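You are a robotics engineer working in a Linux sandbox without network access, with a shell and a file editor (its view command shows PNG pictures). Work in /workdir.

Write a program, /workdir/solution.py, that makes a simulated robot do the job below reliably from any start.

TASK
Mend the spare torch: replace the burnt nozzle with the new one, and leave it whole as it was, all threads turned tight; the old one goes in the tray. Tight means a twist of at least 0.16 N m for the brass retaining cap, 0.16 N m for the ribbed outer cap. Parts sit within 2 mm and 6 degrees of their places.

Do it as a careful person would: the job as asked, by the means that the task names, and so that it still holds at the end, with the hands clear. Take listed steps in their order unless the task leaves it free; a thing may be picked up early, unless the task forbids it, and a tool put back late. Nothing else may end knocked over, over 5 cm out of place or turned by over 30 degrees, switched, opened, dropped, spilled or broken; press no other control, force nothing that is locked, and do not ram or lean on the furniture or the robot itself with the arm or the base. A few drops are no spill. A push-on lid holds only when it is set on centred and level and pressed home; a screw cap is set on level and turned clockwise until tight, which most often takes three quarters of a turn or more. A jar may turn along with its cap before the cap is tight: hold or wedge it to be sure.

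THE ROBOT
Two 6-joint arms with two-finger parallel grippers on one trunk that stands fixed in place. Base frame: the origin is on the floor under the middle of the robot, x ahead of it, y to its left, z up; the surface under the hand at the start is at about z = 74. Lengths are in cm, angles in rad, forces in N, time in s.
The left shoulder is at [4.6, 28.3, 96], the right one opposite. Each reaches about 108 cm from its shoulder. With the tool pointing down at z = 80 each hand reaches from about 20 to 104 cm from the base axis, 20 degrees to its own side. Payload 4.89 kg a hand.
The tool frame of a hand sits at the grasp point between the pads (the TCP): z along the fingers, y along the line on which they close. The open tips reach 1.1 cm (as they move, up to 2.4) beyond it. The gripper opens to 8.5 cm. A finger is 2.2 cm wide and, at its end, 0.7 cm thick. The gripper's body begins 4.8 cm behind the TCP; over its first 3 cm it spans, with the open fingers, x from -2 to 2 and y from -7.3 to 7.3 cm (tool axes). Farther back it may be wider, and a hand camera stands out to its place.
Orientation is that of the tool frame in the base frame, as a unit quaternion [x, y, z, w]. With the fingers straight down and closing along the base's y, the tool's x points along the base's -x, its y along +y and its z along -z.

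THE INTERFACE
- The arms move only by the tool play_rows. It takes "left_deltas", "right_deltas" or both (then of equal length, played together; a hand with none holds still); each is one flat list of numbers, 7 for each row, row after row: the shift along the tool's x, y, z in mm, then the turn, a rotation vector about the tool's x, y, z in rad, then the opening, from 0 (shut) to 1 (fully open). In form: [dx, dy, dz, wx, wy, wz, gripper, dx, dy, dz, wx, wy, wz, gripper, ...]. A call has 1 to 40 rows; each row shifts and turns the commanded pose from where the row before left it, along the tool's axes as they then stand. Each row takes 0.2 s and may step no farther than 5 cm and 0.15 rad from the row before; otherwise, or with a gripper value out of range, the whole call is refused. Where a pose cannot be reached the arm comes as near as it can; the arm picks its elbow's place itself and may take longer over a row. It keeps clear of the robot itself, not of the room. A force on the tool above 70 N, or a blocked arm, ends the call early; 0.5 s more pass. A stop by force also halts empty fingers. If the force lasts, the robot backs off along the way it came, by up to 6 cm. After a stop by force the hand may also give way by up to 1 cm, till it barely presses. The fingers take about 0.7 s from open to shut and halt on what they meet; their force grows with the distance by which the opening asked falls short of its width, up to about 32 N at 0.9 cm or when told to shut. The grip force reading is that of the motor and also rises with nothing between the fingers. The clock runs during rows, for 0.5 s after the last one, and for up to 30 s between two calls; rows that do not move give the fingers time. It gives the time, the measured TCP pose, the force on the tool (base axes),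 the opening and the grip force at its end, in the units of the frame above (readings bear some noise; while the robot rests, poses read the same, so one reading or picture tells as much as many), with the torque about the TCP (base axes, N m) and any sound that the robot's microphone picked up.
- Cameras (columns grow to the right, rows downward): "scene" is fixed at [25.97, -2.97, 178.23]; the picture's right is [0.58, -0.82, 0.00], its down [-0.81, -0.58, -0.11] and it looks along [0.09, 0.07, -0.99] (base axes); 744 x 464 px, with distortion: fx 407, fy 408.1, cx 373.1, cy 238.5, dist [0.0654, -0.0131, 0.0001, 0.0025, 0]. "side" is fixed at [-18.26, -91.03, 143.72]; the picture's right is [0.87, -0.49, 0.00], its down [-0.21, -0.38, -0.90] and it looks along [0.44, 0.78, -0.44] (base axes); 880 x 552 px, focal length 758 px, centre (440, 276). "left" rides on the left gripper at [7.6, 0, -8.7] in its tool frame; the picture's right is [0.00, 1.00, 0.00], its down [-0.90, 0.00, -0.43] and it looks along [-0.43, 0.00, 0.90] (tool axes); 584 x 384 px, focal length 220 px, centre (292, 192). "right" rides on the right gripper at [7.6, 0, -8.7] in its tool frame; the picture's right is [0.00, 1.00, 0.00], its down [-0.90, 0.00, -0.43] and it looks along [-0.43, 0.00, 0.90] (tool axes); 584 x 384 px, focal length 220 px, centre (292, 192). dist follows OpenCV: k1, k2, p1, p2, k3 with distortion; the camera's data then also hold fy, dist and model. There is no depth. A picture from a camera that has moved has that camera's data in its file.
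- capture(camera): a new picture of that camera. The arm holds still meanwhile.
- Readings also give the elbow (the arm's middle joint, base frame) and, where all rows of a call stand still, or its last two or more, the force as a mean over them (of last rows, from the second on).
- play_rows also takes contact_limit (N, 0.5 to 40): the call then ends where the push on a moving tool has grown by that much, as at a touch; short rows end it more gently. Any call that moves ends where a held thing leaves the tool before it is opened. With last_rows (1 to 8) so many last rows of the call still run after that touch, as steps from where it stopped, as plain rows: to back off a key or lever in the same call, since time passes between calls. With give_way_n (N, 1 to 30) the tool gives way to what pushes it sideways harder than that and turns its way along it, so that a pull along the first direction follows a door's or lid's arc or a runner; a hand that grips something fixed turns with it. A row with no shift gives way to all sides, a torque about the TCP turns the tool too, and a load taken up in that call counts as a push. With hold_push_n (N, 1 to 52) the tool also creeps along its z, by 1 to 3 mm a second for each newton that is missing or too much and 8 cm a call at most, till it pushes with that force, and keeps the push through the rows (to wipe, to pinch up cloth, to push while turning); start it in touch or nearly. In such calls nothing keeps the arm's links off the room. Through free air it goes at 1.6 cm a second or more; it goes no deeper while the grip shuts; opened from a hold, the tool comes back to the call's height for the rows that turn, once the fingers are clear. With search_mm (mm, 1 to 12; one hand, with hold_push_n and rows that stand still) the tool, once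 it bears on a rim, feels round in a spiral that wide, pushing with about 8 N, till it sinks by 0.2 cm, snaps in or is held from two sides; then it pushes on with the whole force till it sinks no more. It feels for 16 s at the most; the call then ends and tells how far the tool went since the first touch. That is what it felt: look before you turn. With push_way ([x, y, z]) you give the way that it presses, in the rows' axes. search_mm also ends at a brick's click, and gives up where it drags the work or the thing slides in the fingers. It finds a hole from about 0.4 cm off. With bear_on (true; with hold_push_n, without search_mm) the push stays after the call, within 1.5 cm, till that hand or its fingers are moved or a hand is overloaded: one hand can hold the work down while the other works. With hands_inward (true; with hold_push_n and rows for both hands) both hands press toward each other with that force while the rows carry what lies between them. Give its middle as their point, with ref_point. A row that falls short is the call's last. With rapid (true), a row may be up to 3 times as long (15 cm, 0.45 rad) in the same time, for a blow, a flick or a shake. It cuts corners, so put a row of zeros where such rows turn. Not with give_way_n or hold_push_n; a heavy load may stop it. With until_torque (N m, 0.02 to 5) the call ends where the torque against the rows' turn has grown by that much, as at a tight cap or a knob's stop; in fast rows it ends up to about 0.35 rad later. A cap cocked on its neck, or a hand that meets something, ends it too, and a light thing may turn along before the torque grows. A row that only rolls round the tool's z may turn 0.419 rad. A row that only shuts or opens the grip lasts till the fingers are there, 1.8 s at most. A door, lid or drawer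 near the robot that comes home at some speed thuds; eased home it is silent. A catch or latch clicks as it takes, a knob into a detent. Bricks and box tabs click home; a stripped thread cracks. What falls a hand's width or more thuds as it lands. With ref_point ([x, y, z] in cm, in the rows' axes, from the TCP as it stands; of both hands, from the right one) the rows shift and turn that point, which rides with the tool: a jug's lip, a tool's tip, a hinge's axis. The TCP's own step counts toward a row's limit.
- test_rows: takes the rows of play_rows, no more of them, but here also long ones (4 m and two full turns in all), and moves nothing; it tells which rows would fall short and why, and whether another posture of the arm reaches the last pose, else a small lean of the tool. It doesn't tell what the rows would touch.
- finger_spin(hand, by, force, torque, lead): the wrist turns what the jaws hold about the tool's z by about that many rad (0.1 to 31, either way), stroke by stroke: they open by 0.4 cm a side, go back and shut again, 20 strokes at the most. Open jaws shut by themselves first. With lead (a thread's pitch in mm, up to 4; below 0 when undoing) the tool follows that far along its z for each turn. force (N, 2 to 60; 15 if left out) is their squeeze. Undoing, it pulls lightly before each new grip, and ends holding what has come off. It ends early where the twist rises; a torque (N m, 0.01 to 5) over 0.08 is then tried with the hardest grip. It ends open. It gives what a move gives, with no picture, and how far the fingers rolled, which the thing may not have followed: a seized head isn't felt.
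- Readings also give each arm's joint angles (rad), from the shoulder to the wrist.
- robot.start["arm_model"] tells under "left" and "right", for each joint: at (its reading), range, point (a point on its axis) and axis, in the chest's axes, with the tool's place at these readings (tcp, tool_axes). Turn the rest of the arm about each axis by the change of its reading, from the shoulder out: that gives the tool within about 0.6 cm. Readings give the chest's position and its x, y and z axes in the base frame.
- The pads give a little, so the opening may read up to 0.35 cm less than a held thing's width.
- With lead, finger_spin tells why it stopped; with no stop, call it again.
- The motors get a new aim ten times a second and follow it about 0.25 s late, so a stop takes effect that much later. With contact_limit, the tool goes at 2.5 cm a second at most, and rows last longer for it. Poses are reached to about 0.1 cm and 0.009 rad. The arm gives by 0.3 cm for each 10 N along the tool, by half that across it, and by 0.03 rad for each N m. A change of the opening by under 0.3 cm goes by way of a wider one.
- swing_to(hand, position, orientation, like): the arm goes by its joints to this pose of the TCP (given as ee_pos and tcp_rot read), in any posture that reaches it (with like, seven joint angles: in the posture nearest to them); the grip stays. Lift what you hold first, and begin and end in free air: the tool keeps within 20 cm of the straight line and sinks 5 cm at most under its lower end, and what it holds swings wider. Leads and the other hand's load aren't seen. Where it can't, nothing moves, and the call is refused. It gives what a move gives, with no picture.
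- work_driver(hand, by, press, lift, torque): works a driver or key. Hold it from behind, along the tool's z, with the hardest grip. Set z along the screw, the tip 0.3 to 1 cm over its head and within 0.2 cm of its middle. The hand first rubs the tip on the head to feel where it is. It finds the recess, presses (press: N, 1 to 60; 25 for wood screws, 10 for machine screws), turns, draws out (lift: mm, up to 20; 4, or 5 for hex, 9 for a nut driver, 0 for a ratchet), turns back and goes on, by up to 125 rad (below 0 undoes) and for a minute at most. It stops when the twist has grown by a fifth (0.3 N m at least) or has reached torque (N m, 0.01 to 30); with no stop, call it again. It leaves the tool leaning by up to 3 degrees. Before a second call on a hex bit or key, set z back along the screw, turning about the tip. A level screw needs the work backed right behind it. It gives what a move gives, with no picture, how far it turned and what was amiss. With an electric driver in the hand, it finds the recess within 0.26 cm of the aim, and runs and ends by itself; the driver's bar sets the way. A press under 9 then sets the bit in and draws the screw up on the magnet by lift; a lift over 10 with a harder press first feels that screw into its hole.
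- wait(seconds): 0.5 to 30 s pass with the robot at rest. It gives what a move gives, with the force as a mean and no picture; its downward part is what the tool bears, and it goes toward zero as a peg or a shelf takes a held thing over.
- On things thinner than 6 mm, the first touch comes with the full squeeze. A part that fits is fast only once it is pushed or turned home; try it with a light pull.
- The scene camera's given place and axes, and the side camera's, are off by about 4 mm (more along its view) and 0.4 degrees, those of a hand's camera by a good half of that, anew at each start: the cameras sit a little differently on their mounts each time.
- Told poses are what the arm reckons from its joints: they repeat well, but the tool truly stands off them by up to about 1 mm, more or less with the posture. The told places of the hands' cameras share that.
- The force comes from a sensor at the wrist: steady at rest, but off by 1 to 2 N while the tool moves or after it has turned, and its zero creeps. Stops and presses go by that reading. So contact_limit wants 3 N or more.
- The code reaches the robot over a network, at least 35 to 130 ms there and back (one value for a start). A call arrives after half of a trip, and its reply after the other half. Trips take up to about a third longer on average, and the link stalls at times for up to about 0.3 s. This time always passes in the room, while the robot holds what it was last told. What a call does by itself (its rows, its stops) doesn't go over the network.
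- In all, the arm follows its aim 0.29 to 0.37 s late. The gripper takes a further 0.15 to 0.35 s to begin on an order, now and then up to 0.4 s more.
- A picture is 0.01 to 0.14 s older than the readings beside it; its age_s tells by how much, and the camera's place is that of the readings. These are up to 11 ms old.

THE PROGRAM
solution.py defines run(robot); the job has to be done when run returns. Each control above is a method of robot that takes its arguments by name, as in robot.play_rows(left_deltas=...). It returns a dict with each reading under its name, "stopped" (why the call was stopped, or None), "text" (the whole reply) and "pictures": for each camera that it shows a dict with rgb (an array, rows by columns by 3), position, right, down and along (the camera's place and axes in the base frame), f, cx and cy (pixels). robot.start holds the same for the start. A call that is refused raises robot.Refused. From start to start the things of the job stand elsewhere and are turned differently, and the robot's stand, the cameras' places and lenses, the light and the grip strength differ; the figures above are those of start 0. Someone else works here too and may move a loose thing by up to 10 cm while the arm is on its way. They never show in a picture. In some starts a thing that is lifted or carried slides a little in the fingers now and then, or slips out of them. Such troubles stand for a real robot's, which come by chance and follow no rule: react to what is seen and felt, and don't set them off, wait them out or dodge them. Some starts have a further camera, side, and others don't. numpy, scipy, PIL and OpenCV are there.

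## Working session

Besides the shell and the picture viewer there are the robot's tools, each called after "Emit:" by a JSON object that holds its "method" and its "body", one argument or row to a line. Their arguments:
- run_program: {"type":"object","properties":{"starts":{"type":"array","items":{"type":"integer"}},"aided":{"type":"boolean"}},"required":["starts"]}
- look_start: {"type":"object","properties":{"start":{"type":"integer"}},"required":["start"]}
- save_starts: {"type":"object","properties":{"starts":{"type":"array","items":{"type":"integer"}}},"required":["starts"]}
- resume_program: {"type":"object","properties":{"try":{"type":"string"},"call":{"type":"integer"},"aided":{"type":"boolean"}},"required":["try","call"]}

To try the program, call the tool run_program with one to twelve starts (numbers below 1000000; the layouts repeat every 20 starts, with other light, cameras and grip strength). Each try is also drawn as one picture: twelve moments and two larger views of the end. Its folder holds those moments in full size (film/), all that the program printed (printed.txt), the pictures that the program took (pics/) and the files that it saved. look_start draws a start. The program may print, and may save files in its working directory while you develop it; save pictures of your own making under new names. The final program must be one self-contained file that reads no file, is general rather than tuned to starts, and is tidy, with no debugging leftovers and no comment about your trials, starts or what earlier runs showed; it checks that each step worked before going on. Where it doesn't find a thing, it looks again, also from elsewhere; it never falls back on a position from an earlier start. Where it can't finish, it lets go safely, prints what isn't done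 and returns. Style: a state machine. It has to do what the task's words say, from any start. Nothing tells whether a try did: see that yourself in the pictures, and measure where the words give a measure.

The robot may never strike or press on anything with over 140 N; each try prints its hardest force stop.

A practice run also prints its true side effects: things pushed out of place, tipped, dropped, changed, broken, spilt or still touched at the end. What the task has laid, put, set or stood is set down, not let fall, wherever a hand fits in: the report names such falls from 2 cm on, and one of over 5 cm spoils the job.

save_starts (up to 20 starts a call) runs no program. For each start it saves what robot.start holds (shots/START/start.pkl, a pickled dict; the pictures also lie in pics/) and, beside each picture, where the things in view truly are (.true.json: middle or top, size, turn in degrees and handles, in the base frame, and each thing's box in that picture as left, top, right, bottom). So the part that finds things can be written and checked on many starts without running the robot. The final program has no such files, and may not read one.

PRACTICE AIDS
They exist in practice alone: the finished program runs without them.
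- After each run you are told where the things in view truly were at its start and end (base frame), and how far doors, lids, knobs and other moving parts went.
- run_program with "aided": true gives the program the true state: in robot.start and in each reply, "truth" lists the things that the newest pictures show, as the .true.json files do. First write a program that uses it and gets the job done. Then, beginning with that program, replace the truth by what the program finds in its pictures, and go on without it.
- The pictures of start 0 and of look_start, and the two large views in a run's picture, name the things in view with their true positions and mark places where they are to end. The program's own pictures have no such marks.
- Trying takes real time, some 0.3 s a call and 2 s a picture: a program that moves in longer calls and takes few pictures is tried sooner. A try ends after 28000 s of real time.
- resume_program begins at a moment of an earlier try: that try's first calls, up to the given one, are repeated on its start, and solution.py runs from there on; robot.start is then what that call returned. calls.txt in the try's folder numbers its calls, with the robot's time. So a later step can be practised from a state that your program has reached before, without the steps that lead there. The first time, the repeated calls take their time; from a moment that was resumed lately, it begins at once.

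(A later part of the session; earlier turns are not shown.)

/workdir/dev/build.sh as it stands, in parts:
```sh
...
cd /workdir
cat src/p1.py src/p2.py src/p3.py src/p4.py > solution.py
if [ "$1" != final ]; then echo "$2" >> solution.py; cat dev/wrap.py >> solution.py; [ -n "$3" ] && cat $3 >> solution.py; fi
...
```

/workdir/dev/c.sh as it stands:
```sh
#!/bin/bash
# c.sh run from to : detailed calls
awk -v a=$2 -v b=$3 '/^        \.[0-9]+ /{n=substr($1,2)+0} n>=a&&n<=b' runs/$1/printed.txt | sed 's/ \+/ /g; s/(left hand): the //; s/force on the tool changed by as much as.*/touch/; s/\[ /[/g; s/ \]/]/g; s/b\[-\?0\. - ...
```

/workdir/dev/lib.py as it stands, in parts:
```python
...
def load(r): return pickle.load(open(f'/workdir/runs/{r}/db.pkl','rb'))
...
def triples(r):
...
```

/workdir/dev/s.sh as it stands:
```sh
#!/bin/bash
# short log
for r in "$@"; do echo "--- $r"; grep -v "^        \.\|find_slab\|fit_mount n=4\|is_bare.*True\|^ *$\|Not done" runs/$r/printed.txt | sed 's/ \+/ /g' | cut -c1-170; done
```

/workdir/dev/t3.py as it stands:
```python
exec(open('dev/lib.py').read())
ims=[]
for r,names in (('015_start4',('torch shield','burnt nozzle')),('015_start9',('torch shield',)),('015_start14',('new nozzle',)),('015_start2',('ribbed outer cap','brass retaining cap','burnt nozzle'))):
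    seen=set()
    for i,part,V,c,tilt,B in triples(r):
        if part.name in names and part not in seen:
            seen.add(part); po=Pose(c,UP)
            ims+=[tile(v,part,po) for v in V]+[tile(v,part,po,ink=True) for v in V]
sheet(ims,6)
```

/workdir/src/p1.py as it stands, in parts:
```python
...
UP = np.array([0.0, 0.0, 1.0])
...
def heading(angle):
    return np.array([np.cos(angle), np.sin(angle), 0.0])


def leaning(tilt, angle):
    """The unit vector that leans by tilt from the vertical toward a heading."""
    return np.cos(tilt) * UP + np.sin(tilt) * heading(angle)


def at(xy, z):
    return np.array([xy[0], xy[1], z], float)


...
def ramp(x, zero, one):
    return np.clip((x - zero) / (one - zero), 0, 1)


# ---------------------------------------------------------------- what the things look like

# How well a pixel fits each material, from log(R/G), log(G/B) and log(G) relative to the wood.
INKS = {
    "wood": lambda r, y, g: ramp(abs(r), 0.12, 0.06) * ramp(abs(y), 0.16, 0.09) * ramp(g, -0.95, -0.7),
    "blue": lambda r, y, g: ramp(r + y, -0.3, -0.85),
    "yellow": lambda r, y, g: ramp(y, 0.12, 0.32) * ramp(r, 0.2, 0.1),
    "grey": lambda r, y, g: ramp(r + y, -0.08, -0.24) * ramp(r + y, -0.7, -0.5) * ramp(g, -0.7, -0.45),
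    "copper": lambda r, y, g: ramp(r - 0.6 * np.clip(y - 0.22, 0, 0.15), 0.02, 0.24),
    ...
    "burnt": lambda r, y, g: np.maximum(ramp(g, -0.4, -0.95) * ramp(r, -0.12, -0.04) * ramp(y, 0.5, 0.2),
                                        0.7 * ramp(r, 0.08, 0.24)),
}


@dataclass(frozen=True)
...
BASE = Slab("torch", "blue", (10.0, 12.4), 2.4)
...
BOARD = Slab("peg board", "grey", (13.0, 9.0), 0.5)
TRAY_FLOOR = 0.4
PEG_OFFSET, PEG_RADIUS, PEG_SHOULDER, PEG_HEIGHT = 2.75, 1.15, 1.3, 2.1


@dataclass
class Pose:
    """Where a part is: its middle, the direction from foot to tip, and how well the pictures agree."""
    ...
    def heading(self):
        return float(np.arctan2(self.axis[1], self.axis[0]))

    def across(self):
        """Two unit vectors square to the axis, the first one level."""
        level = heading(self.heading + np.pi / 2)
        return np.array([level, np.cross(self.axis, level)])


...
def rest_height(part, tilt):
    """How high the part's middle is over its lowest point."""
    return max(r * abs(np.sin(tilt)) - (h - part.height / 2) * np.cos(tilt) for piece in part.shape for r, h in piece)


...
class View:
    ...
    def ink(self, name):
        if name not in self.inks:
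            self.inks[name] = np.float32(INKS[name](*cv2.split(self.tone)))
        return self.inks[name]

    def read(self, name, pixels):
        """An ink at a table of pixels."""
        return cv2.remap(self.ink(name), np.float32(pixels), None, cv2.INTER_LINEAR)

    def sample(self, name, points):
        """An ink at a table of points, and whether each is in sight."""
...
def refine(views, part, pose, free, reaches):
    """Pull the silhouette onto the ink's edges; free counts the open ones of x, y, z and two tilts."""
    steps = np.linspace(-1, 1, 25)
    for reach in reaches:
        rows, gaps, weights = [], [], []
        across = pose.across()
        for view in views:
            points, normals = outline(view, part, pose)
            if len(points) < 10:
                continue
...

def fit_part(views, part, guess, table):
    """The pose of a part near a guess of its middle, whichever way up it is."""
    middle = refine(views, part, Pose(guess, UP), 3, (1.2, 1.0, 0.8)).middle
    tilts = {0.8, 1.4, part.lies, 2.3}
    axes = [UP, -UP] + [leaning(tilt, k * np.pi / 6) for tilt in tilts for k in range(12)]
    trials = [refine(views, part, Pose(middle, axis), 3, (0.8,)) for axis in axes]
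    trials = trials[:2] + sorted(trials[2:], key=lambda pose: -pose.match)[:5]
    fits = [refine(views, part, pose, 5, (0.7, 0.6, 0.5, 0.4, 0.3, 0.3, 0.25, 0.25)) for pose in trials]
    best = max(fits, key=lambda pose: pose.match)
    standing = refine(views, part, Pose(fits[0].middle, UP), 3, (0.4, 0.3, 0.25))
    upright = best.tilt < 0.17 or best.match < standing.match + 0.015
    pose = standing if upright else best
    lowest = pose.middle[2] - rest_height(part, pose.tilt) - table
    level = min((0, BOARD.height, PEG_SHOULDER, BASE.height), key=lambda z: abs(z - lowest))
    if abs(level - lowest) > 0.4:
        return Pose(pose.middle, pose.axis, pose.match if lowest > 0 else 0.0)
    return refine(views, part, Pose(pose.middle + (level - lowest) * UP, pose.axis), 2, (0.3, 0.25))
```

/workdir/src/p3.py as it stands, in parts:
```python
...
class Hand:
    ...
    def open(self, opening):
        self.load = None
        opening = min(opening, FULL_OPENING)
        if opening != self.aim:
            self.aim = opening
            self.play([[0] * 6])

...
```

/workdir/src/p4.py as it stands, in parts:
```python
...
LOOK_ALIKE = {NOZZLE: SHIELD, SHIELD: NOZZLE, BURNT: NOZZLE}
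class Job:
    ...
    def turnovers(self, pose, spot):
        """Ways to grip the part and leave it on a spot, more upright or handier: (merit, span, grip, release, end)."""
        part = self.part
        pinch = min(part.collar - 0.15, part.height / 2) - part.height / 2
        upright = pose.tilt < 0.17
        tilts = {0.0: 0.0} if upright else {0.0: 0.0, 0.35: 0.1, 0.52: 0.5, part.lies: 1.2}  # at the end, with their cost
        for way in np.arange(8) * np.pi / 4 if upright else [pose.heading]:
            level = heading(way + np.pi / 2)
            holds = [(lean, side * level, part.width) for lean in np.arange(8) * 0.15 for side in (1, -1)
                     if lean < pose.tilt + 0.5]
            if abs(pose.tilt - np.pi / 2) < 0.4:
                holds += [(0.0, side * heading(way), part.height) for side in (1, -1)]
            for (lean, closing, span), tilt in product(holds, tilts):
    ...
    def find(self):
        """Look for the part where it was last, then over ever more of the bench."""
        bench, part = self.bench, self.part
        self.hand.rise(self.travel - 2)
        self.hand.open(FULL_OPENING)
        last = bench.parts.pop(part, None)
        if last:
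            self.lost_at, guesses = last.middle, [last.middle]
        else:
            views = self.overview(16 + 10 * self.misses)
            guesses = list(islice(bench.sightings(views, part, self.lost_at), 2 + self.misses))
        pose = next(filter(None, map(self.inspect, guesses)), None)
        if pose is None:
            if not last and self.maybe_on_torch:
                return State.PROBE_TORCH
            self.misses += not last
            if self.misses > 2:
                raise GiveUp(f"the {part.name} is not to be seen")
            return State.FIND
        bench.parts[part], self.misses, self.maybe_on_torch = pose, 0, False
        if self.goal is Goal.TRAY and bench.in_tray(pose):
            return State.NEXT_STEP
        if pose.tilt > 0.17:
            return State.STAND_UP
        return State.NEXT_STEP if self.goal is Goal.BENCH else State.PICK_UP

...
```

View /workdir/pics/m1.png

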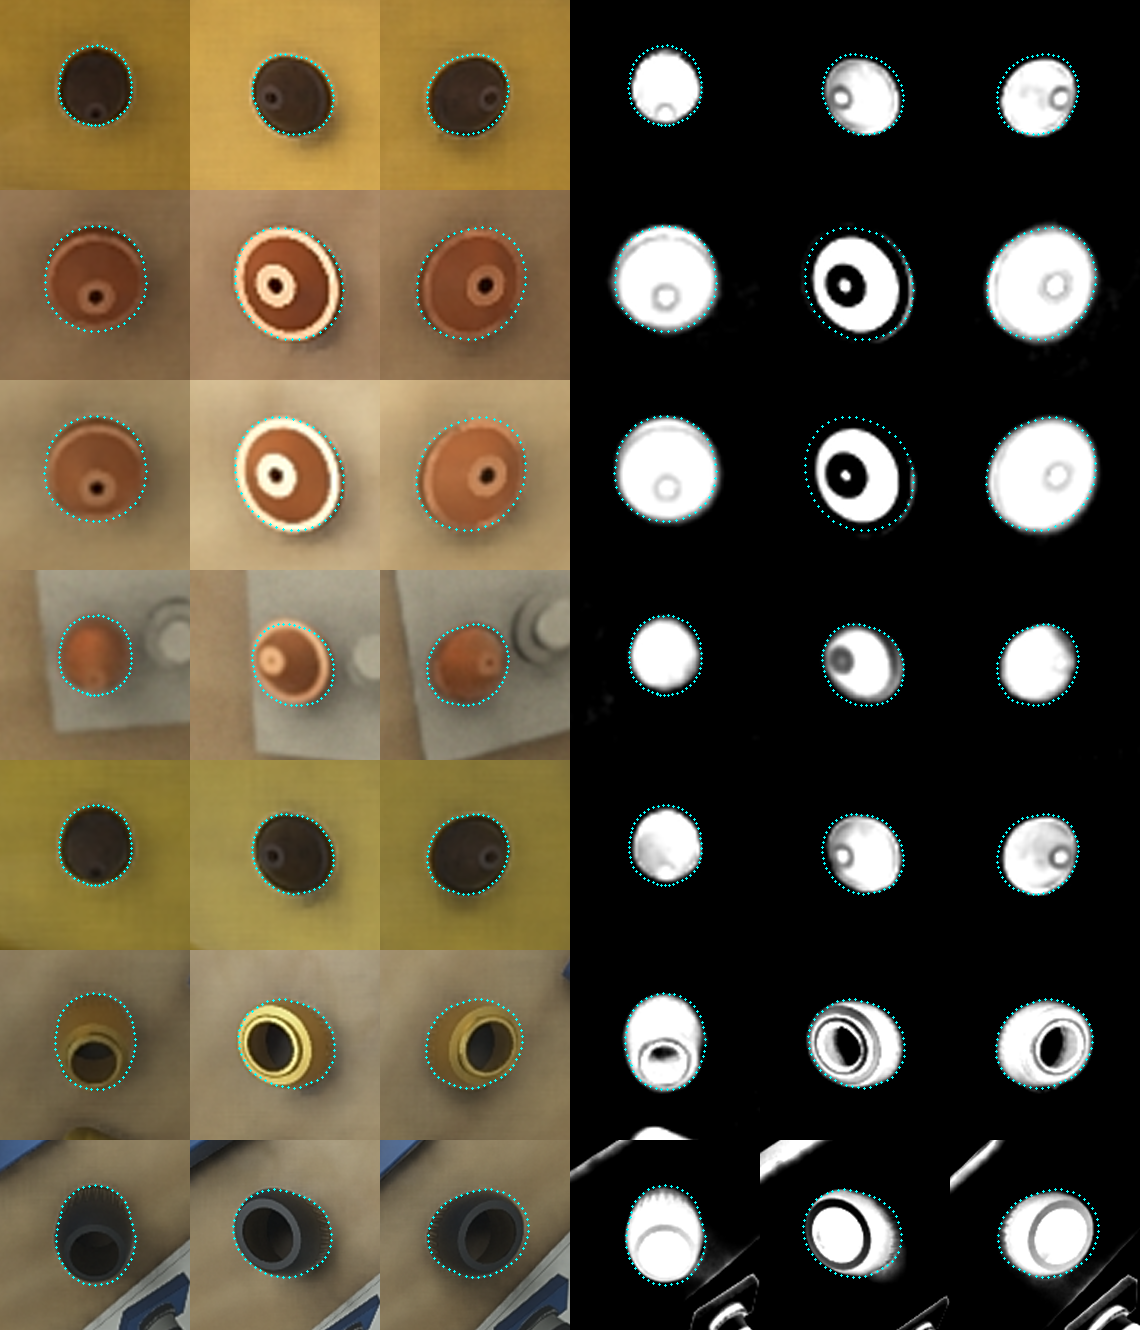

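View /workdir/start0/pics/000_scene.png

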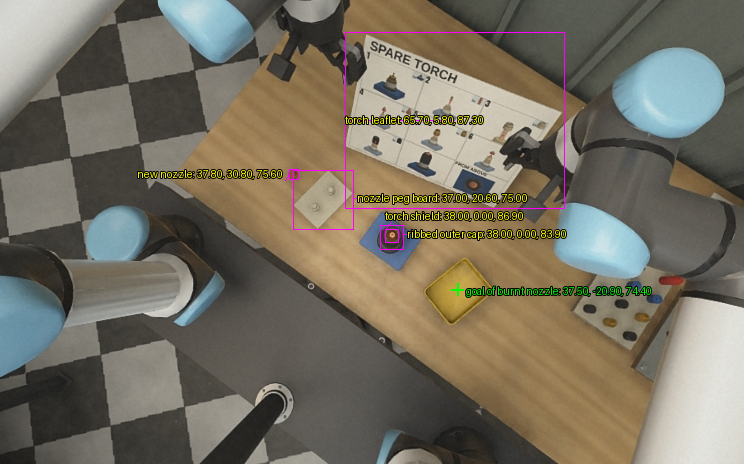

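```bash
cd /workdir && dev/s.sh 015_start14 | head -90; dev/c.sh 015_start14 40 66 170; echo ...; dev/c.sh 015_start14 136 182 170
```

```text
--- 015_start14
== survey [] t=0.0 call 0
== measure_torch [] t=15.3 call 11
 feel_tip 87.97 excess -0.10
 fit_mount n=9 tip [38.05 0.12 87.98] mount [-0.03 -0.01 -0.01] [0.59 0.11 0.23] err 0.14
== find [new nozzle] t=53.3 call 44
 fit_part new nozzle: [41.72 24.29 75.73] tilt 10 head -117 match 0.76 | true [41.7 24.3 76.1] t0
 fit_part torch shield: [41.74 24.81 74.05] tilt 80 head 132 match 0.00 | true [38. 0. 86.9] t0
== stand_up [new nozzle] t=59.5 call 50
 look_again [41.72 24.44 75.73] tilt 10 head -117 match 0.89 shift [-0. 0.14 0. ] | true [41.7 24.3 76.1] t0
 !! moved new nozzle [32.1, 12.7, 75.8] -> [31.8, 12.8, 75.6] tilt 0
== find [new nozzle] t=90.4 call 68
 fit_part new nozzle: [31.86 13.02 75.54] tilt 0 head 0 match 0.87 | true [31.8 12.8 75.6] t0
 fit_part torch shield: [32.06 12.85 74.3 ] tilt 84 head -56 match 0.00 | true [38. 0. 86.9] t0
== take_off [ribbed outer cap] t=96.6 call 75
The ribbed outer cap is not in the fingers as it should be.
== recover [ribbed outer cap] t=157.6 call 104
== find [ribbed outer cap] t=162.1 call 107
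== probe_torch [ribbed outer cap] t=190.7 call 129
== take_off [ribbed outer cap] t=214.4 call 144
== take_off [ribbed outer cap] t=239.6 call 161
== put_aside [ribbed outer cap] t=269.8 call 178
 look_again [ 40.86 -12.21 77.16] tilt 0 head 0 match 0.83 shift [0.06 0.19 0. ] | true [ 40.8 -12.4 77.2] t0
== take_off [torch shield] t=280.4 call 187
== put_aside [torch shield] t=299.1 call 201
 look_again [ 31.61 -12.7 75.09] tilt 0 head 0 match 0.95 shift [0.01 0.1 0. ] | true [ 31.6 -12.9 75.1] t0
== take_off [brass retaining cap] t=309.8 call 210
== put_aside [brass retaining cap] t=367.6 call 239
 look_again [39.73 13.29 76.19] tilt 0 head 0 match 0.92 shift [0.13 0.09 0. ] | true [39.7 13.2 76.2] t0
== take_off [burnt nozzle] t=378.1 call 248
The burnt nozzle is not in the fingers as it should be.
== recover [burnt nozzle] t=396.5 call 261
== find [burnt nozzle] t=399.0 call 263
A move failed: there is no room to look
== recover [burnt nozzle] t=415.8 call 275
== find [burnt nozzle] t=419.1 call 277
A move failed: the arm falls short
== recover [burnt nozzle] t=423.9 call 281
== find [burnt nozzle] t=425.7 call 282
A move failed: the arm falls short
== recover [burnt nozzle] t=430.1 call 286
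== find [burnt nozzle] t=431.6 call 287
A move failed: the arm falls short
== recover [burnt nozzle] t=436.1 call 291
== find [burnt nozzle] t=438.0 call 292
A move failed: the arm falls short
== recover [burnt nozzle] t=442.5 call 296
== find [burnt nozzle] t=444.2 call 297
A move failed: there is no room to look
== recover [burnt nozzle] t=458.9 call 308
== find [burnt nozzle] t=461.9 call 310
A move failed: the arm falls short
== recover [burnt nozzle] t=466.7 call 314
== find [burnt nozzle] t=468.2 call 315
A move failed: the arm falls short
Stopped: no headway in RECOVER.
Could not stand clear: Blocked('the arm falls short')
END {'new nozzle': ([31.8, 12.8, 75.6], 0), 'torch shield': ([31.6, -12.9, 75.1], 0), 'ribbed outer cap': ([40.8, -12.4, 77.2], 0), 'burnt nozzle': ([37.9, 0.0, 85.8], 0)
 .40 t49.5 n5 p[38. -0. 96.96] q7 -2.80 op 8.52 F[1.5 2.5 -0.1] Mz -0.03 
 fit_mount n=9 tip [38.05 0.12 87.98] mount [-0.03 -0.01 -0.01] [0.59 0.11 0.23] err 0.14
 .42 t51.8 n7 p[38. -0. 96.96] q7 -0.00 op 8.52 F[0.5 0.2 0.2] Mz -0.02 
 .43 t53.3 n4 p[44.21 -4.66 93.93] q7 0.00 op 8.52 F[0.1 0.3 0.3] Mz -0.01 
 find_slab torch n=1 [38.1 0.12 76.34 -0.] 0.97
== find [new nozzle] t=53.3 call 44
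 .45 t56.0 n9 p[40.7 24.59 92.01] q7 -0.00 op 8.52 F[0. -1. -0.2] Mz -0.02 part [41.7 24.3 76.1] t0 
 .47 t57.6 n4 p[49.43 32.1 91.97] q7 -0.00 op 8.52 F[-0.7 -0.9 0.4] Mz -0.01 part [41.7 24.3 76.1] t0 
 .49 t59.5 n6 p[47.45 15.3 91.99] q7 0.01 op 8.52 F[0.2 -0.3 0.1] Mz -0.01 part [41.7 24.3 76.1] t0 
 find_slab tray n=3 None False
 find_slab peg board n=3 [38.38 27.31 74.44 -0.03] 0.95
 fit_part new nozzle: [41.72 24.29 75.73] tilt 10 head -117 match 0.76 | true [41.7 24.3 76.1] t0
 fit_part torch shield: [41.74 24.81 74.05] tilt 80 head 132 match 0.00 | true [38. 0. 86.9] t0
== stand_up [new nozzle] t=59.5 call 50
 .53 t62.5 n1 p[47.45 15.29 91.97] q7 0.01 op 3.76 F[0.3 -0.3 0.5] Mz -0.02 part [41.7 24.3 76.1] t0 
 .54 t65.6 n12 p[41.77 24.38 93.93] b[-0.01 0.] q7 1.21 op 3.76 F[-1.2 -2.9 0.4] Mz 0.0 part [41.7 24.3 76.1] t0 
 .55 t67.3 n5 p[41.76 24.45 82.45] q7 1.22 op 3.76 F[-1.2 -2.9 0.9] Mz 0.0 part [41.7 24.3 76.1] t0 
 look_again [41.72 24.44 75.73] tilt 10 head -117 match 0.89 shift [-0. 0.14 0.] | true [41.7 24.3 76.1] t0
 .57 t69.5 n7 {'con': 5.0} p[41.83 24.38 79.71] q7 1.22 op 3.76 F[-0.8 -0.4 -0.5] Mz 0.01 part [41.7 24.3 76.1] t0 
 .58 t71.6 n7 {'con': 5.0} p[41.77 24.37 76.95] q7 1.22 op 3.76 F[0.8 0.2 0.] Mz -0.02 part [41.7 24.3 76.1] t0 
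 .59 t72.9 n1 p[41.77 24.37 76.94] b[-0. -0.01] q7 1.23 op 2.36 F[0.2 0.2 -0.2] Mz -0.02 part [41.7 24.3 76.1] t0 
 .60 t75.2 n8 p[41.68 24.48 93.94] b[0. -0.01] q7 1.22 op 2.36 F[0.7 0.1 -0.8] Mz -0.01 part [41.7 24.3 93.1] t0 inhand [0.06 -0.1 -0.37] 
 .61 t78.3 n12 p[32.32 12.73 94.01] b[0.16 -0.08] q7 0.02 op 2.36 F[3.1 3.2 -1.8] Mz 0.06 part [32.1 12.8 93.2] t10 inhand [-0.02 -0.03 -0.37] 
 .62 t80.3 n6 p[32.31 12.65 80.18] b[0.16 -0.08] q7 0.02 op 2.36 F[2.8 3.1 -1.3] Mz 0.08 part [32.1 12.7 79.4] t10 inhand [-0.03 -0.05 -0.41] 
 .63 t82.4 n7 {'con': 4.0} p[32.34 12.64 77.4] b[0.16 -0.08] q7 0.03 op 2.36 F[0.1 -0.2 -1.] Mz 0.0 part [32.1 12.7 76.6] t11 inhand [-0.01 -0.06 -0.38] 
 .64 t84.3 n7 {'con': 4.0} p[32.27 12.62 76.57] b[0.16 -0.08] q7 0.03 op 2.36 F[-0.1 -0.2 0.9] Mz -0.01 part [32.1 12.7 75.8] t10 inhand [-0.05 -0.01 -0.42] STOP row 6 to
 !! moved new nozzle [32.1, 12.7, 75.8] -> [31.8, 12.8, 75.6] tilt 0
 .65 t85.6 n1 p[32.27 12.62 76.57] b[0.16 -0.08] q7 0.03 op 3.72 F[-0.3 0. 0.4] Mz 0.0 part [31.8 12.8 75.6] t0 
 .66 t87.2 n4 p[32.24 12.65 82.2] b[0.16 -0.08] q7 0.03 op 3.72 F[-0.2 -0.1 0.2] Mz -0.02 part [31.8 12.8 75.6] t0 
...
 .136 t201.0 n6 {'con': 6.0} p[38.04 0.12 89.62] b[-0. -0.01] q7 1.57 op 8.52 F[-0.4 -0.1 0.2] Mz 0.0 part [38. 0. 84.3] t0 
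 .137 t202.9 n6 {'con': 6.0} p[38.03 0.11 87.08] q7 1.57 op 8.52 F[1. 0.2 -1.] Mz -0.01 part [38. 0. 84.3] t0 
 .138 t204.8 n6 {'con': 6.0} p[38.05 0.13 84.62] b[0.01 0.] q7 1.57 op 8.52 F[-1.4 0.2 0.6] Mz 0.01 part [38. 0. 84.3] t0 
 .139 t205.8 n1 p[38.04 0.12 84.64] b[0.01 0.] q7 1.57 op 8.52 F[-1.3 0.3 0.7] Mz 0.0 part [38. 0. 84.3] t0 
 .140 t207.9 n1 p[38.04 0.12 84.65] b[0.01 0.] q7 1.57 op 5.16 F[-1.9 0.8 3.5] Mz -0.01 part [38. 0. 84.3] t0 
 .141 t209.4 n1 p[38.04 0.13 84.59] b[0.01 0.] q7 1.57 op 7.88 F[-1.5 0.2 1.] Mz 0.01 part [38. 0. 84.3] t0 
 .142 t210.9 n4 p[38.11 0.12 84.59] q7 -0.00 op 7.88 F[1.2 3.3 -0.3] Mz -0.02 part [38. 0. 84.3] t0 
 .143 t213.1 n1 p[38.04 0.02 84.62] b[0.01 0.] q7 -0.00 op 5.16 F[1.6 -0.9 0.] Mz 0.0 part [38. 0. 84.3] t0 
 .144 t214.4 n1 p[38.02 0.12 84.66] b[0.01 0.] q7 -0.00 op 7.88 F[0.9 2.8 0.] Mz 0.0 part [38. 0. 84.3] t0 
== take_off [ribbed outer cap] t=214.4 call 144
 .145 t216.1 n5 p[38.03 0.13 93.87] b[0.01 0.] q7 -0.00 op 7.88 F[0.6 3.1 -0.3] Mz -0.02 part [38. 0. 84.3] t0 
 .146 t217.4 n3 p[44.12 -4.56 93.91] q7 -0.00 op 7.88 F[0.5 2.9 0.5] Mz 0.0 part [38. 0. 84.3] t0 
 find_slab torch n=1 [38.07 0.1 76.34 -0.] 1.0
 .148 t219.1 n1 p[44.12 -4.55 93.91] q7 -0.00 op 6.56 F[0.6 2.8 0.3] Mz 0.0 part [38. 0. 84.3] t0 
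 .149 t220.4 n3 p[38.05 0.08 94.05] b[0.01 -0.] q7 0.00 op 6.56 F[1.3 2.7 0.1] Mz -0.01 part [38. 0. 84.3] t0 
 .150 t222.5 n7 p[38.02 0.06 94.05] q7 -2.80 op 6.56 F[1.9 4.7 0.] Mz -0.02 part [38. 0. 84.3] t0 
 .151 t223.6 n2 p[38.01 0.1 91.59] b[0. 0.01] q7 -2.80 op 6.56 F[2.7 5.2 -0.1] Mz 0.0 part [38. 0. 84.3] t0 
 .152 t225.5 n6 {'con': 6.0} p[38. 0.07 89.14] q7 -2.80 op 6.56 F[-0.8 -0.5 -0.2] Mz 0.01 part [38. 0. 84.3] t0 
 .153 t227.4 n6 {'con': 6.0} p[37.99 0.08 86.56] q7 -2.80 op 6.56 F[0.7 0.7 0.2] Mz -0.01 part [38. 0. 84.3] t0 
 .154 t229.3 n6 {'con': 6.0} p[38.01 0.09 84.17] b[0. 0.01] q7 -2.80 op 6.56 F[-0.7 0. 0.] Mz 0.01 part [38. 0. 84.3] t0 
 .155 t230.2 n1 p[38.01 0.1 84.18] b[0. 0.01] q7 -2.80 op 6.56 F[-0.7 0. 0.1] Mz 0.01 part [38. 0. 84.3] t0 
 .156 t231.4 n2 {'con': 8.0} p[37.96 0.1 84.67] b[-0.01 -0.] q7 -2.80 op 6.56 F[0.6 0.1 -0.2] Mz -0.02 part [38. 0. 84.3] t0 
 .157 t233.5 n1 p[37.96 0.08 84.69] q7 -2.80 op 5.2 F[-2.7 -0.3 2.1] Mz -0.01 part [38. 0. 84.3] t0 
 .158 t235.8 n3 p[37.99 0.14 84.65] q7 -1.83 op 5.08 F[0.2 0.7 0.] Mz -1.01 part [37.9 0. 84.3] t0 inhand [-0.2 0.06 -0.1] 
 .159 t237.1 n7 {'con': 5.0} p[38. 0.13 84.68] q7 -1.81 op 5.08 F[-0.1 0.6 0.] Mz 0.01 part [37.9 0. 84.4] t0 inhand [-0.21 0.04 -0.17] STOP row 4 touch
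 .160 t238.2 n2 p[37.99 0.13 84.65] q7 -1.81 op 5.08 F[-0.1 0.6 0.2] Mz 0.03 part [37.9 0. 84.3] t0 inhand [-0.2 0.05 -0.1] 
 .161 t239.6 n1 p[37.99 0.12 84.65] q7 -1.82 op 6.48 F[-0.4 -0.2 -0.1] Mz 0.01 part [37.9 0. 84.3] t0 
== take_off [ribbed outer cap] t=239.6 call 161
 .162 t241.3 n5 p[37.95 0.12 93.92] q7 -1.82 op 6.48 F[0.2 -0.4 -0.1] Mz 0.01 part [37.9 0. 84.3] t0 
 .163 t245.0 n15 p[44.18 -4.62 93.89] b[0. -0.01] q7 -0.00 op 6.48 F[-1.3 -2. 0.] Mz 0.01 part [37.9 0. 84.3] t0 
 find_slab torch n=1 [38.01 0.14 76.34 0.08] 0.98
 .165 t246.5 n3 p[37.9 0.09 93.89] b[-0.01 0.] q7 0.01 op 6.48 F[-1. -2.6 0.4] Mz 0.0 part [37.9 0. 84.3] t0 
 .166 t248.6 n7 p[37.86 0.11 93.86] q7 -2.81 op 6.48 F[0.1 0.5 -0.4] Mz 0.01 part [37.9 0. 84.3] t0 
 .167 t249.7 n2 p[37.98 0.08 91.6] b[-0. -0.01] q7 -2.79 op 6.48 F[0.2 -0.1 0.] Mz 0.01 part [37.9 0. 84.3] t0 
 .168 t251.6 n6 {'con': 6.0} p[37.97 0.25 89.15] q7 -2.80 op 6.48 F[0.1 0.5 0.] Mz -0.01 part [37.9 0. 84.3] t0 
 .169 t253.5 n6 {'con': 6.0} p[37.95 0.15 86.69] q7 -2.81 op 6.48 F[-0.1 0. 0.2] Mz 0.01 part [37.9 0. 84.3] t0 
 .170 t255.4 n6 {'con': 6.0} p[37.93 0.09 84.1] q7 -2.80 op 6.48 F[0. 0.1 -0.5] Mz 0.01 part [37.9 0. 84.3] t0 
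 .171 t256.3 n1 p[37.92 0.09 84.09] b[-0. -0.01] q7 -2.79 op 6.48 F[0.1 -0.6 0.1] Mz 0.0 part [37.9 0. 84.3] t0 
 .172 t257.4 n2 {'con': 8.0} p[38. 0.12 84.55] q7 -2.81 op 6.48 F[-0.2 0. -0.4] Mz -0.01 part [37.9 0. 84.3] t0 
 .173 t259.4 n1 p[37.98 0.1 84.57] q7 -2.81 op 5.12 F[-0.6 0.1 -0.3] Mz -0.01 part [37.9 0.1 84.3] t0 
 .174 t262.5 n12 p[37.93 0.08 84.63] b[0. 0.01] q7 1.84 op 5.12 F[-6.1 -8.7 1.1] Mz -0.01 part [38. 0.1 84.4] t1 inhand [-0.02 -0.06 -0.17] 
 .175 t264.6 n7 {'con': 5.0} p[37.94 0.1 85.28] q7 1.84 op 5.12 F[-0.2 0.4 -0.8] Mz 0.0 part [38. 0.1 85.] t0 inhand [0.01 -0.06 -0.12] 
 .176 t266.9 n8 p[37.92 0.18 91.9] q7 1.83 op 5.12 F[0.3 0. -0.7] Mz -0.02 part [38. 0.2 91.6] t0 inhand [-0.02 -0.07 -0.1] 
 .177 t268.1 n2 p[37.91 0.14 93.98] q7 1.83 op 5.12 F[0.2 0. -0.2] Mz 0.0 part [37.9 0.2 93.7] t0 inhand [-0.02 0.03 -0.12] 
 .178 t269.8 n5 p[38. 0.15 93.98] q7 0.00 op 5.12 F[1.4 3. -0.9] Mz 0.01 part [38. 0.1 93.7] t0 inhand [0. -0.04 -0.12] 
== put_aside [ribbed outer cap] t=269.8 call 178
 .180 t271.6 n5 p[40.61 -12.45 93.9] q7 -0.00 op 5.12 F[2.6 3.9 -1.1] Mz 0.0 part [40.7 -12.5 93.7] t0 inhand [-0.07 0.03 -0.2] 
 is_bare [40.8 -12.4 0.] True
 .182 t273.5 n6 p[40.81 -12.34 81.04] q7 0.00 op 5.12 F[1.9 3.6 -1.4] Mz -0.01 part [40.9 -12.4 80.8] t0 inhand [-0.07 0.02 -0.16] 
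```

```bash
cd /workdir && python - <<'E'
exec(open('dev/lib.py').read())
DB=load('015_start14')
for i,d in enumerate(DB[:50]):
    t=d['truth']
    if 'outer' in d['tag']: print(i,d['tag'],{k:v for k,v in t['ribbed outer cap'].items() if k not in('name','size','box','boxes')},t['spare torch head'].get('yaw',t['spare torch head'].get('turn')))
E
dev/c.sh 015_start14 80 108 170; tail -n 30 runs/015_start14/calls.txt | head -5; ls runs/015_start14
```

```text
23 take_off ribbed outer cap {'centre': [38.0, 0.0, 83.9], 'yaw': -90.0, 'tilt': 0, 'foot_top_z': [80.6, 87.1]} -90.0
24 find ribbed outer cap {'centre': [38.0, 0.0, 84.3], 'yaw': -16.0, 'tilt': 0, 'foot_top_z': [81.1, 87.6]} -90.0
25 find ribbed outer cap {'centre': [38.0, 0.0, 84.3], 'yaw': -16.0, 'tilt': 0, 'foot_top_z': [81.1, 87.6]} -90.0
26 find ribbed outer cap {'centre': [38.0, 0.0, 84.3], 'yaw': -16.0, 'tilt': 0, 'foot_top_z': [81.1, 87.6]} -90.0
27 find ribbed outer cap {'centre': [38.0, 0.0, 84.3], 'yaw': -16.0, 'tilt': 0, 'foot_top_z': [81.1, 87.6]} -90.0
28 find ribbed outer cap {'centre': [38.0, 0.0, 84.3], 'yaw': -16.0, 'tilt': 0, 'foot_top_z': [81.1, 87.6]} -90.0
29 find ribbed outer cap {'centre': [38.0, 0.0, 84.3], 'yaw': -16.0, 'tilt': 0, 'foot_top_z': [81.1, 87.6]} -90.0
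30 find ribbed outer cap {'centre': [38.0, 0.0, 84.3], 'yaw': -16.0, 'tilt': 0, 'foot_top_z': [81.1, 87.6]} -90.0
31 find ribbed outer cap {'centre': [38.0, 0.0, 84.3], 'yaw': -16.0, 'tilt': 0, 'foot_top_z': [81.1, 87.6]} -90.0
32 find ribbed outer cap {'centre': [38.0, 0.0, 84.3], 'yaw': -16.0, 'tilt': 0, 'foot_top_z': [81.1, 87.6]} -90.0
33 find ribbed outer cap {'centre': [38.0, 0.0, 84.3], 'yaw': -16.0, 'tilt': 0, 'foot_top_z': [81.1, 87.6]} -90.0
34 probe_torch ribbed outer cap {'centre': [38.0, 0.0, 84.3], 'yaw': -16.0, 'tilt': 0, 'foot_top_z': [81.1, 87.6]} -90.0
35 take_off ribbed outer cap {'centre': [38.0, 0.0, 84.3], 'yaw': -16.0, 'tilt': 0, 'foot_top_z': [81.1, 87.6]} -90.0
36 take_off ribbed outer cap {'centre': [37.9, 0.0, 84.3], 'yaw': -9.0, 'tilt': 0, 'foot_top_z': [81.1, 87.5]} -86.0
37 put_aside ribbed outer cap {'centre': [40.7, -12.5, 93.7], 'yaw': 144.0, 'tilt': 0, 'foot_top_z': [90.4, 96.9]} -86.0
38 put_aside ribbed outer cap {'centre': [40.8, -12.4, 77.2], 'yaw': 144.0, 'tilt': 0, 'foot_top_z': [74.0, 80.4]} -86.0
 .80 t103.0 n3 p[38.09 0.09 93.96] q7 -0.00 op 6.52 F[-0.1 0.8 0.3] Mz 0.0 part [38. 0. 83.9] t0 
 .81 t105.3 n7 p[38.08 0.09 93.96] b[-0. -0.01] q7 -2.80 op 6.52 F[1. 2.5 -0.3] Mz 0.01 part [38. 0. 83.9] t0 
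 .82 t106.4 n2 p[37.97 0.16 91.58] b[0. 0.01] q7 -2.81 op 6.52 F[0.5 2.8 0.] Mz 0.01 part [38. 0. 83.9] t0 
 .83 t108.3 n6 {'con': 6.0} p[38.11 0.08 89.13] q7 -2.80 op 6.52 F[0.4 -0.1 -0.2] Mz 0.0 part [38. 0. 83.9] t0 
 .84 t110.2 n6 {'con': 6.0} p[37.99 0.18 86.64] q7 -2.80 op 6.52 F[-0.6 0.2 0.8] Mz 0.01 part [38. 0. 83.9] t0 
 .85 t112.2 n6 {'con': 6.0} p[38.13 0.02 84.13] q7 -2.80 op 6.52 F[0.1 -0.4 -0.7] Mz 0.0 part [38. 0. 83.9] t0 
 .86 t113.1 n1 p[38.1 0.04 84.15] b[0. 0.01] q7 -2.79 op 6.52 F[0. -0.4 -1.] Mz -0.01 part [38. 0. 83.9] t0 
 .87 t114.0 n1 {'con': 8.0} p[37.99 0.08 84.16] b[-0.01 -0.] q7 -2.80 op 6.52 F[0.9 0.4 -0.1] Mz 0.0 part [38. 0. 83.9] t0 
 .88 t116.1 n1 p[37.97 0.05 84.18] b[-0.01 0.] q7 -2.80 op 5.08 F[1.2 -3.2 -0.3] Mz 0.02 part [38. 0. 83.9] t0 
 .89 t119.6 n14 p[37.98 0.05 84.29] q7 2.79 op 5.08 F[-3.4 -10.5 1.6] Mz -0.03 part [38. 0. 84.] t0 inhand [0.02 0.01 -0.1] 
 .90 t121.4 n1 p[37.98 0.05 84.29] q7 2.80 op 6.48 F[-3.6 -6.6 1.4] Mz 0.01 part [38. 0. 84.] t0 
 .91 t125.0 n14 p[37.93 0.1 84.3] q7 -2.80 op 6.48 F[0.1 0.5 0.3] Mz 0.0 part [38. 0. 84.] t0 
 .92 t125.9 n1 {'con': 8.0} p[38.11 0.12 84.3] q7 -2.79 op 6.48 F[-0.3 0.4 -0.1] Mz 0.0 part [38. 0. 84.] t0 
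 .93 t128.1 n1 p[38.08 0.01 84.35] q7 -2.79 op 5.12 F[0.3 -4.2 -1.] Mz 0.01 part [38. 0. 84.] t0 
 .94 t131.6 n14 p[38.05 -0.02 84.47] q7 2.80 op 5.12 F[-5.1 -14.2 0.5] Mz -0.01 part [38. 0. 84.1] t0 inhand [0.04 0.03 -0.05] 
 .95 t133.3 n1 p[38.05 -0.02 84.47] q7 2.81 op 6.56 F[-4.5 -7.2 0.8] Mz 0.01 part [38. 0. 84.1] t0 
 .96 t136.8 n14 p[38.06 0.16 84.47] q7 -2.81 op 6.56 F[0.3 -0.3 -0.2] Mz 0.01 part [38. 0. 84.1] t0 
 .97 t139.0 n1 p[38.03 0.06 84.5] b[-0. 0.01] q7 -2.81 op 5.2 F[-3.1 -2.8 2.2] Mz 0.04 part [38. 0. 84.1] t0 
 .98 t142.5 n14 p[38. 0.01 84.67] q7 2.79 op 5.2 F[-5.8 -10. 3.7] Mz -0.02 part [38. 0. 84.3] t0 inhand [0.03 0. -0.07] 
 .99 t144.2 n1 p[38. 0. 84.67] q7 2.79 op 6.52 F[-3.7 -6.5 1.2] Mz 0.0 part [38. 0. 84.3] t0 
 .100 t147.7 n14 p[38.07 0.1 84.56] q7 -2.79 op 6.52 F[0.3 0. 0.1] Mz 0.01 part [38. 0. 84.3] t0 
 .101 t149.7 n1 p[38.03 0.02 84.61] q7 -2.79 op 5.12 F[-2.3 -4.1 -0.1] Mz 0.04 part [38. 0. 84.3] t0 
 .102 t152.4 n9 p[37.97 0.09 84.68] q7 0.77 op 5.12 F[-5.1 -7.3 1.1] Mz 0.0 part [38. 0. 84.3] t0 inhand [0.01 -0.09 -0.04] 
 .103 t154.5 n7 {'con': 5.0} p[38.08 0.16 85.32] b[-0.01 0.] q7 0.77 op 5.12 F[0.1 0. -0.8] Mz 0.0 part [38.2 0.1 85.] t0 inhand [-0.08 -0.07 -0.1] 
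 .104 t157.6 n8 p[38.01 0.06 91.92] q7 0.76 op 0.0 F[0. 0.6 -0.3] Mz 0.0 part [38. 0. 84.3] t0 inhand [0.02 -0.05 7.2] STOP row 8 held thing left the tool; the commanded 
The ribbed outer cap is not in the fingers as it should be.
== recover [ribbed outer cap] t=157.6 call 104
 .105 t159.1 n4 p[38.01 0.06 91.92] q7 0.76 op 0.0 F[0.1 0.4 -0.5] Mz -0.01 part [38. 0. 84.3] t0 
 .106 t161.0 n1 p[38.01 0.06 91.92] q7 0.76 op 6.52 F[0. 0.4 -0.3] Mz 0.01 part [38. 0. 84.3] t0 
 .107 t162.1 n2 p[37.99 0.06 93.91] q7 0.76 op 6.52 F[-0.4 0.1 -0.1] Mz 0.0 part [38. 0. 84.3] t0 
== find [ribbed outer cap] t=162.1 call 107
 .108 t163.4 n1 p[37.98 0.06 93.92] q7 0.76 op 8.52 F[-0.1 0.5 -0.4] Mz 0.0 part [38. 0. 84.3] t0 
293 439.7 s play_rows
294 440.6 s play_rows
295 441.5 s play_rows
296 442.5 s play_rows
297 444.2 s play_rows
calls.txt
db.pkl
film
film.png
pics
printed.txt
solution.py
```

```bash
cd /workdir && python - <<'E'
import re
p=open('src/p1.py').read()
p=p.replace('''        if name not in self.inks:
            self.inks[name] = np.float32(INKS[name](*cv2.split(self.tone)))
        return self.inks[name]
''','''        if name not in self.inks:
            ink = np.float32(INKS[name](*cv2.split(self.tone)))
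            if name in SHINY:  # glare takes the colour from flat faces, so a bright streak beside the ink counts too
                streaks = cv2.morphologyEx(np.float32(self.tone[..., 2]), cv2.MORPH_TOPHAT, disc(5))
                glare = ramp(streaks, 0.12, 0.3) * ramp(cv2.dilate(ink, disc(5)), 0.6, 0.9)
                ink = cv2.morphologyEx(np.maximum(ink, glare), cv2.MORPH_CLOSE, disc(1))
            self.inks[name] = ink
        return self.inks[name]
''')
p=p.replace('''                                        0.7 * ramp(r, 0.08, 0.24)),
}
''','''                                        0.7 * ramp(r, 0.08, 0.24)),
}
SHINY = ("copper", "brass")
''')
p=p.replace('''

# ---------------------------------------------------------------- what the things look like
''','''

def disc(radius):
    return cv2.getStructuringElement(cv2.MORPH_ELLIPSE, (2 * radius + 1,) * 2)


# ---------------------------------------------------------------- what the things look like
''')
p=p.replace('''        """Two unit vectors square to the axis, the first one level."""
        level = heading(self.heading + np.pi / 2)
        return np.array([level, np.cross(self.axis, level)])''','''        """Two unit vectors square to the axis, the second one level."""
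        level = heading(self.heading + np.pi / 2)
        return np.array([np.cross(level, self.axis), level])''')
p=p.replace('free counts the open ones of x, y, z and two tilts.','free counts the open ones of x, y, z, heading and tilt.')
i=p.index('def fit_part')
p=p[:i]+'''def fit_part(views, part, guess, table):
    """The pose of a part near a guess of its middle, whichever way up it is; one that is at rest is preferred."""
    middle = refine(views, part, Pose(guess, UP), 3, (1.2, 1.0, 0.8)).middle
    axes = [UP, -UP] + [leaning(tilt, k * np.pi / 6) for tilt in {0.8, 1.4, part.lies, 2.3} for k in range(12)]
    trials = [refine(views, part, Pose(middle, axis), 3, (0.8,)) for axis in axes]
    trials = trials[:2] + sorted(trials[2:], key=lambda pose: -pose.match)[:5]
    fits = []
    for trial in trials:
        pose = refine(views, part, trial, 5, (0.7, 0.6, 0.5, 0.4, 0.3, 0.3, 0.25, 0.25))
        if pose.tilt > UPRIGHT and pose.middle[2] - rest_height(part, pose.tilt) > table - 0.3:
            fits.append((pose.match - 0.04, pose))
        tilt = min((0, part.lies, np.pi), key=lambda tilt: abs(tilt - pose.tilt))
        height = min(table + np.array(LEVELS) + rest_height(part, tilt), key=lambda z: abs(z - pose.middle[2]))
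        pose = refine(views, part, Pose(at(pose.middle, height), leaning(tilt, pose.heading)), 2, (0.4, 0.3, 0.25))
        fits.append((pose.match + (0.02 if tilt == 0 else 0), pose))
    return max(fits, key=lambda fit: fit[0])[1]
'''
p=p.replace('''PEG_OFFSET, PEG_RADIUS, PEG_SHOULDER, PEG_HEIGHT = 2.75, 1.15, 1.3, 2.1
''','''PEG_OFFSET, PEG_RADIUS, PEG_SHOULDER, PEG_HEIGHT = 2.75, 1.15, 1.3, 2.1
LEVELS = (0, BOARD.height, PEG_SHOULDER, BASE.height)  # what a loose part may rest on
UPRIGHT = 0.17  # the tilt up to which a part counts as standing
''')
open('src/p1.py','w').write(p)
p=open('src/p4.py').read()
p=p.replace('pose.tilt < 0.17','pose.tilt < UPRIGHT').replace('pose.tilt > 0.17','pose.tilt > UPRIGHT')
open('src/p4.py','w').write(p)
E
python dev/t3.py
cat > dev/t4.py <<'E'
exec(open('dev/lib.py').read())
for r in sys.argv[1:]:
    for i,part,V,c,tilt,B in triples(r):
        t0=time.time(); p=fit_part(V,part,at(c+[0.3,-0.3,0],B.table+min(part.radius,part.height/2)),B.table); dt=time.time()-t0
        rv=fit_part(V,LOOK_ALIKE[part],c,B.table).match if part in LOOK_ALIKE else 0
        print(r,i,f'{part.name[:12]:12s} err',p.middle-c,f'tilt {np.degrees(p.tilt):.0f}/{tilt} m {p.match:.2f} rival {rv:.2f} {dt:.1f}s',flush=True)
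E
python dev/t4.py 014_start1 014_start3 014_start6 014_start16 015_start2 015_start4 015_start9 015_start14
```

```text
014_start1 16 new nozzle   err [ 0.01 -0.01 -0.03] tilt 110/110 m 0.94 rival 0.70 0.4s
014_start1 20 new nozzle   err [ 0.02 -0.08  0.  ] tilt 0/0 m 0.94 rival 0.60 0.3s
014_start1 27 new nozzle   err [0.08 0.27 0.  ] tilt 0/0 m 0.93 rival 0.57 0.3s
014_start3 16 new nozzle   err [-0.05  0.   -0.03] tilt 110/110 m 0.92 rival 0.67 0.3s
014_start3 20 new nozzle   err [-0.08  0.05 -0.03] tilt 110/110 m 0.93 rival 0.65 0.3s
014_start3 24 new nozzle   err [ 0.04 -0.02  0.  ] tilt 0/0 m 0.93 rival 0.54 0.3s
014_start6 16 new nozzle   err [ 0.01  0.05 -0.03] tilt 110/110 m 0.93 rival 0.66 0.3s
014_start6 20 new nozzle   err [ 0.   -0.05 -0.03] tilt 110/110 m 0.93 rival 0.66 0.3s
014_start6 24 new nozzle   err [0.01 0.01 0.  ] tilt 0/0 m 0.94 rival 0.55 0.3s
014_start16 16 new nozzle   err [ 0.    0.   -0.03] tilt 110/110 m 0.93 rival 0.66 0.4s
014_start16 20 new nozzle   err [-0.    0.01 -0.03] tilt 110/110 m 0.93 rival 0.66 0.4s
014_start16 24 new nozzle   err [-0.01 -0.01  0.  ] tilt 0/0 m 0.93 rival 0.54 0.3s
015_start2 16 new nozzle   err [-0.01  0.06  0.  ] tilt 0/0 m 0.92 rival 0.54 0.3s
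015_start2 30 burnt nozzle err [0.04 0.02 0.1 ] tilt 0/0 m 0.77 rival 0.02 0.3s
015_start2 33 new nozzle   err [-0.01  0.06  0.  ] tilt 0/0 m 0.92 rival 0.55 0.3s
015_start2 38 brass retain err [-0.02 -0.07  0.05] tilt 0/0 m 0.82 rival 0.00 0.3s
015_start2 43 torch shield err [-0.02 -0.09  0.05] tilt 0/0 m 0.95 rival 0.71 0.3s
015_start2 48 ribbed outer err [-0.07 -0.09  0.02] tilt 0/0 m 0.79 rival 0.00 0.3s
015_start2 53 burnt nozzle err [0.02 0.01 0.1 ] tilt 0/0 m 0.78 rival 0.02 0.3s
015_start4 16 new nozzle   err [ 0.01 -0.   -0.14] tilt 70/71 m 0.86 rival 0.73 0.3s
015_start4 24 new nozzle   err [0.07 0.25 0.  ] tilt 0/0 m 0.93 rival 0.54 0.3s
015_start4 38 burnt nozzle err [ 0.05 -0.06  0.1 ] tilt 0/0 m 0.78 rival 0.03 0.4s
015_start4 41 new nozzle   err [ 0.03 -0.08  0.  ] tilt 0/0 m 0.94 rival 0.54 0.4s
015_start4 46 brass retain err [-0.02  0.01  0.05] tilt 0/0 m 0.79 rival 0.00 0.3s
015_start4 51 torch shield err [-0.02 -0.01  0.05] tilt 0/0 m 0.95 rival 0.62 0.3s
015_start4 58 torch shield err [ 0.04 -0.24  0.05] tilt 0/0 m 0.95 rival 0.71 0.3s
015_start4 66 torch shield err [ 0.05 -0.24  0.05] tilt 0/0 m 0.95 rival 0.62 0.3s
015_start9 16 new nozzle   err [0.02 0.01 0.  ] tilt 0/0 m 0.92 rival 0.53 0.4s
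015_start9 30 burnt nozzle err [-0.    0.05  0.1 ] tilt 0/0 m 0.78 rival 0.04 0.3s
015_start9 33 new nozzle   err [-0.01  0.01  0.  ] tilt 0/0 m 0.92 rival 0.54 0.3s
015_start9 38 brass retain err [-0.02  0.01  0.05] tilt 0/0 m 0.81 rival 0.00 0.3s
015_start9 43 torch shield err [ 0.05 -0.    0.05] tilt 0/0 m 0.94 rival 0.72 0.3s
015_start9 50 torch shield err [-0.01  0.26  0.05] tilt 0/0 m 0.94 rival 0.72 0.3s
015_start9 57 torch shield err [0.01 0.31 0.05] tilt 0/0 m 0.94 rival 0.72 0.3s
015_start9 64 torch shield err [-0.    0.3   0.05] tilt 0/0 m 0.94 rival 0.72 0.3s
015_start9 71 torch shield err [0.   0.29 0.05] tilt 0/0 m 0.93 rival 0.72 0.3s
015_start9 78 torch shield err [-0.01  0.27  0.05] tilt 0/0 m 0.93 rival 0.72 0.3s
015_start9 85 torch shield err [-0.02  0.28  0.05] tilt 0/0 m 0.93 rival 0.72 0.3s
015_start9 92 torch shield err [-0.02  0.27  0.05] tilt 0/0 m 0.94 rival 0.72 0.3s
015_start9 99 torch shield err [-0.01  0.29  0.05] tilt 0/0 m 0.93 rival 0.72 0.3s
015_start9 106 torch shield err [0.02 0.27 0.05] tilt 0/0 m 0.94 rival 0.72 0.3s
015_start14 16 new nozzle   err [-0.07 -0.07  0.  ] tilt 0/0 m 0.77 rival 0.51 0.3s
015_start14 20 new nozzle   err [-0.05  0.07  0.  ] tilt 0/0 m 0.90 rival 0.53 0.3s
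```

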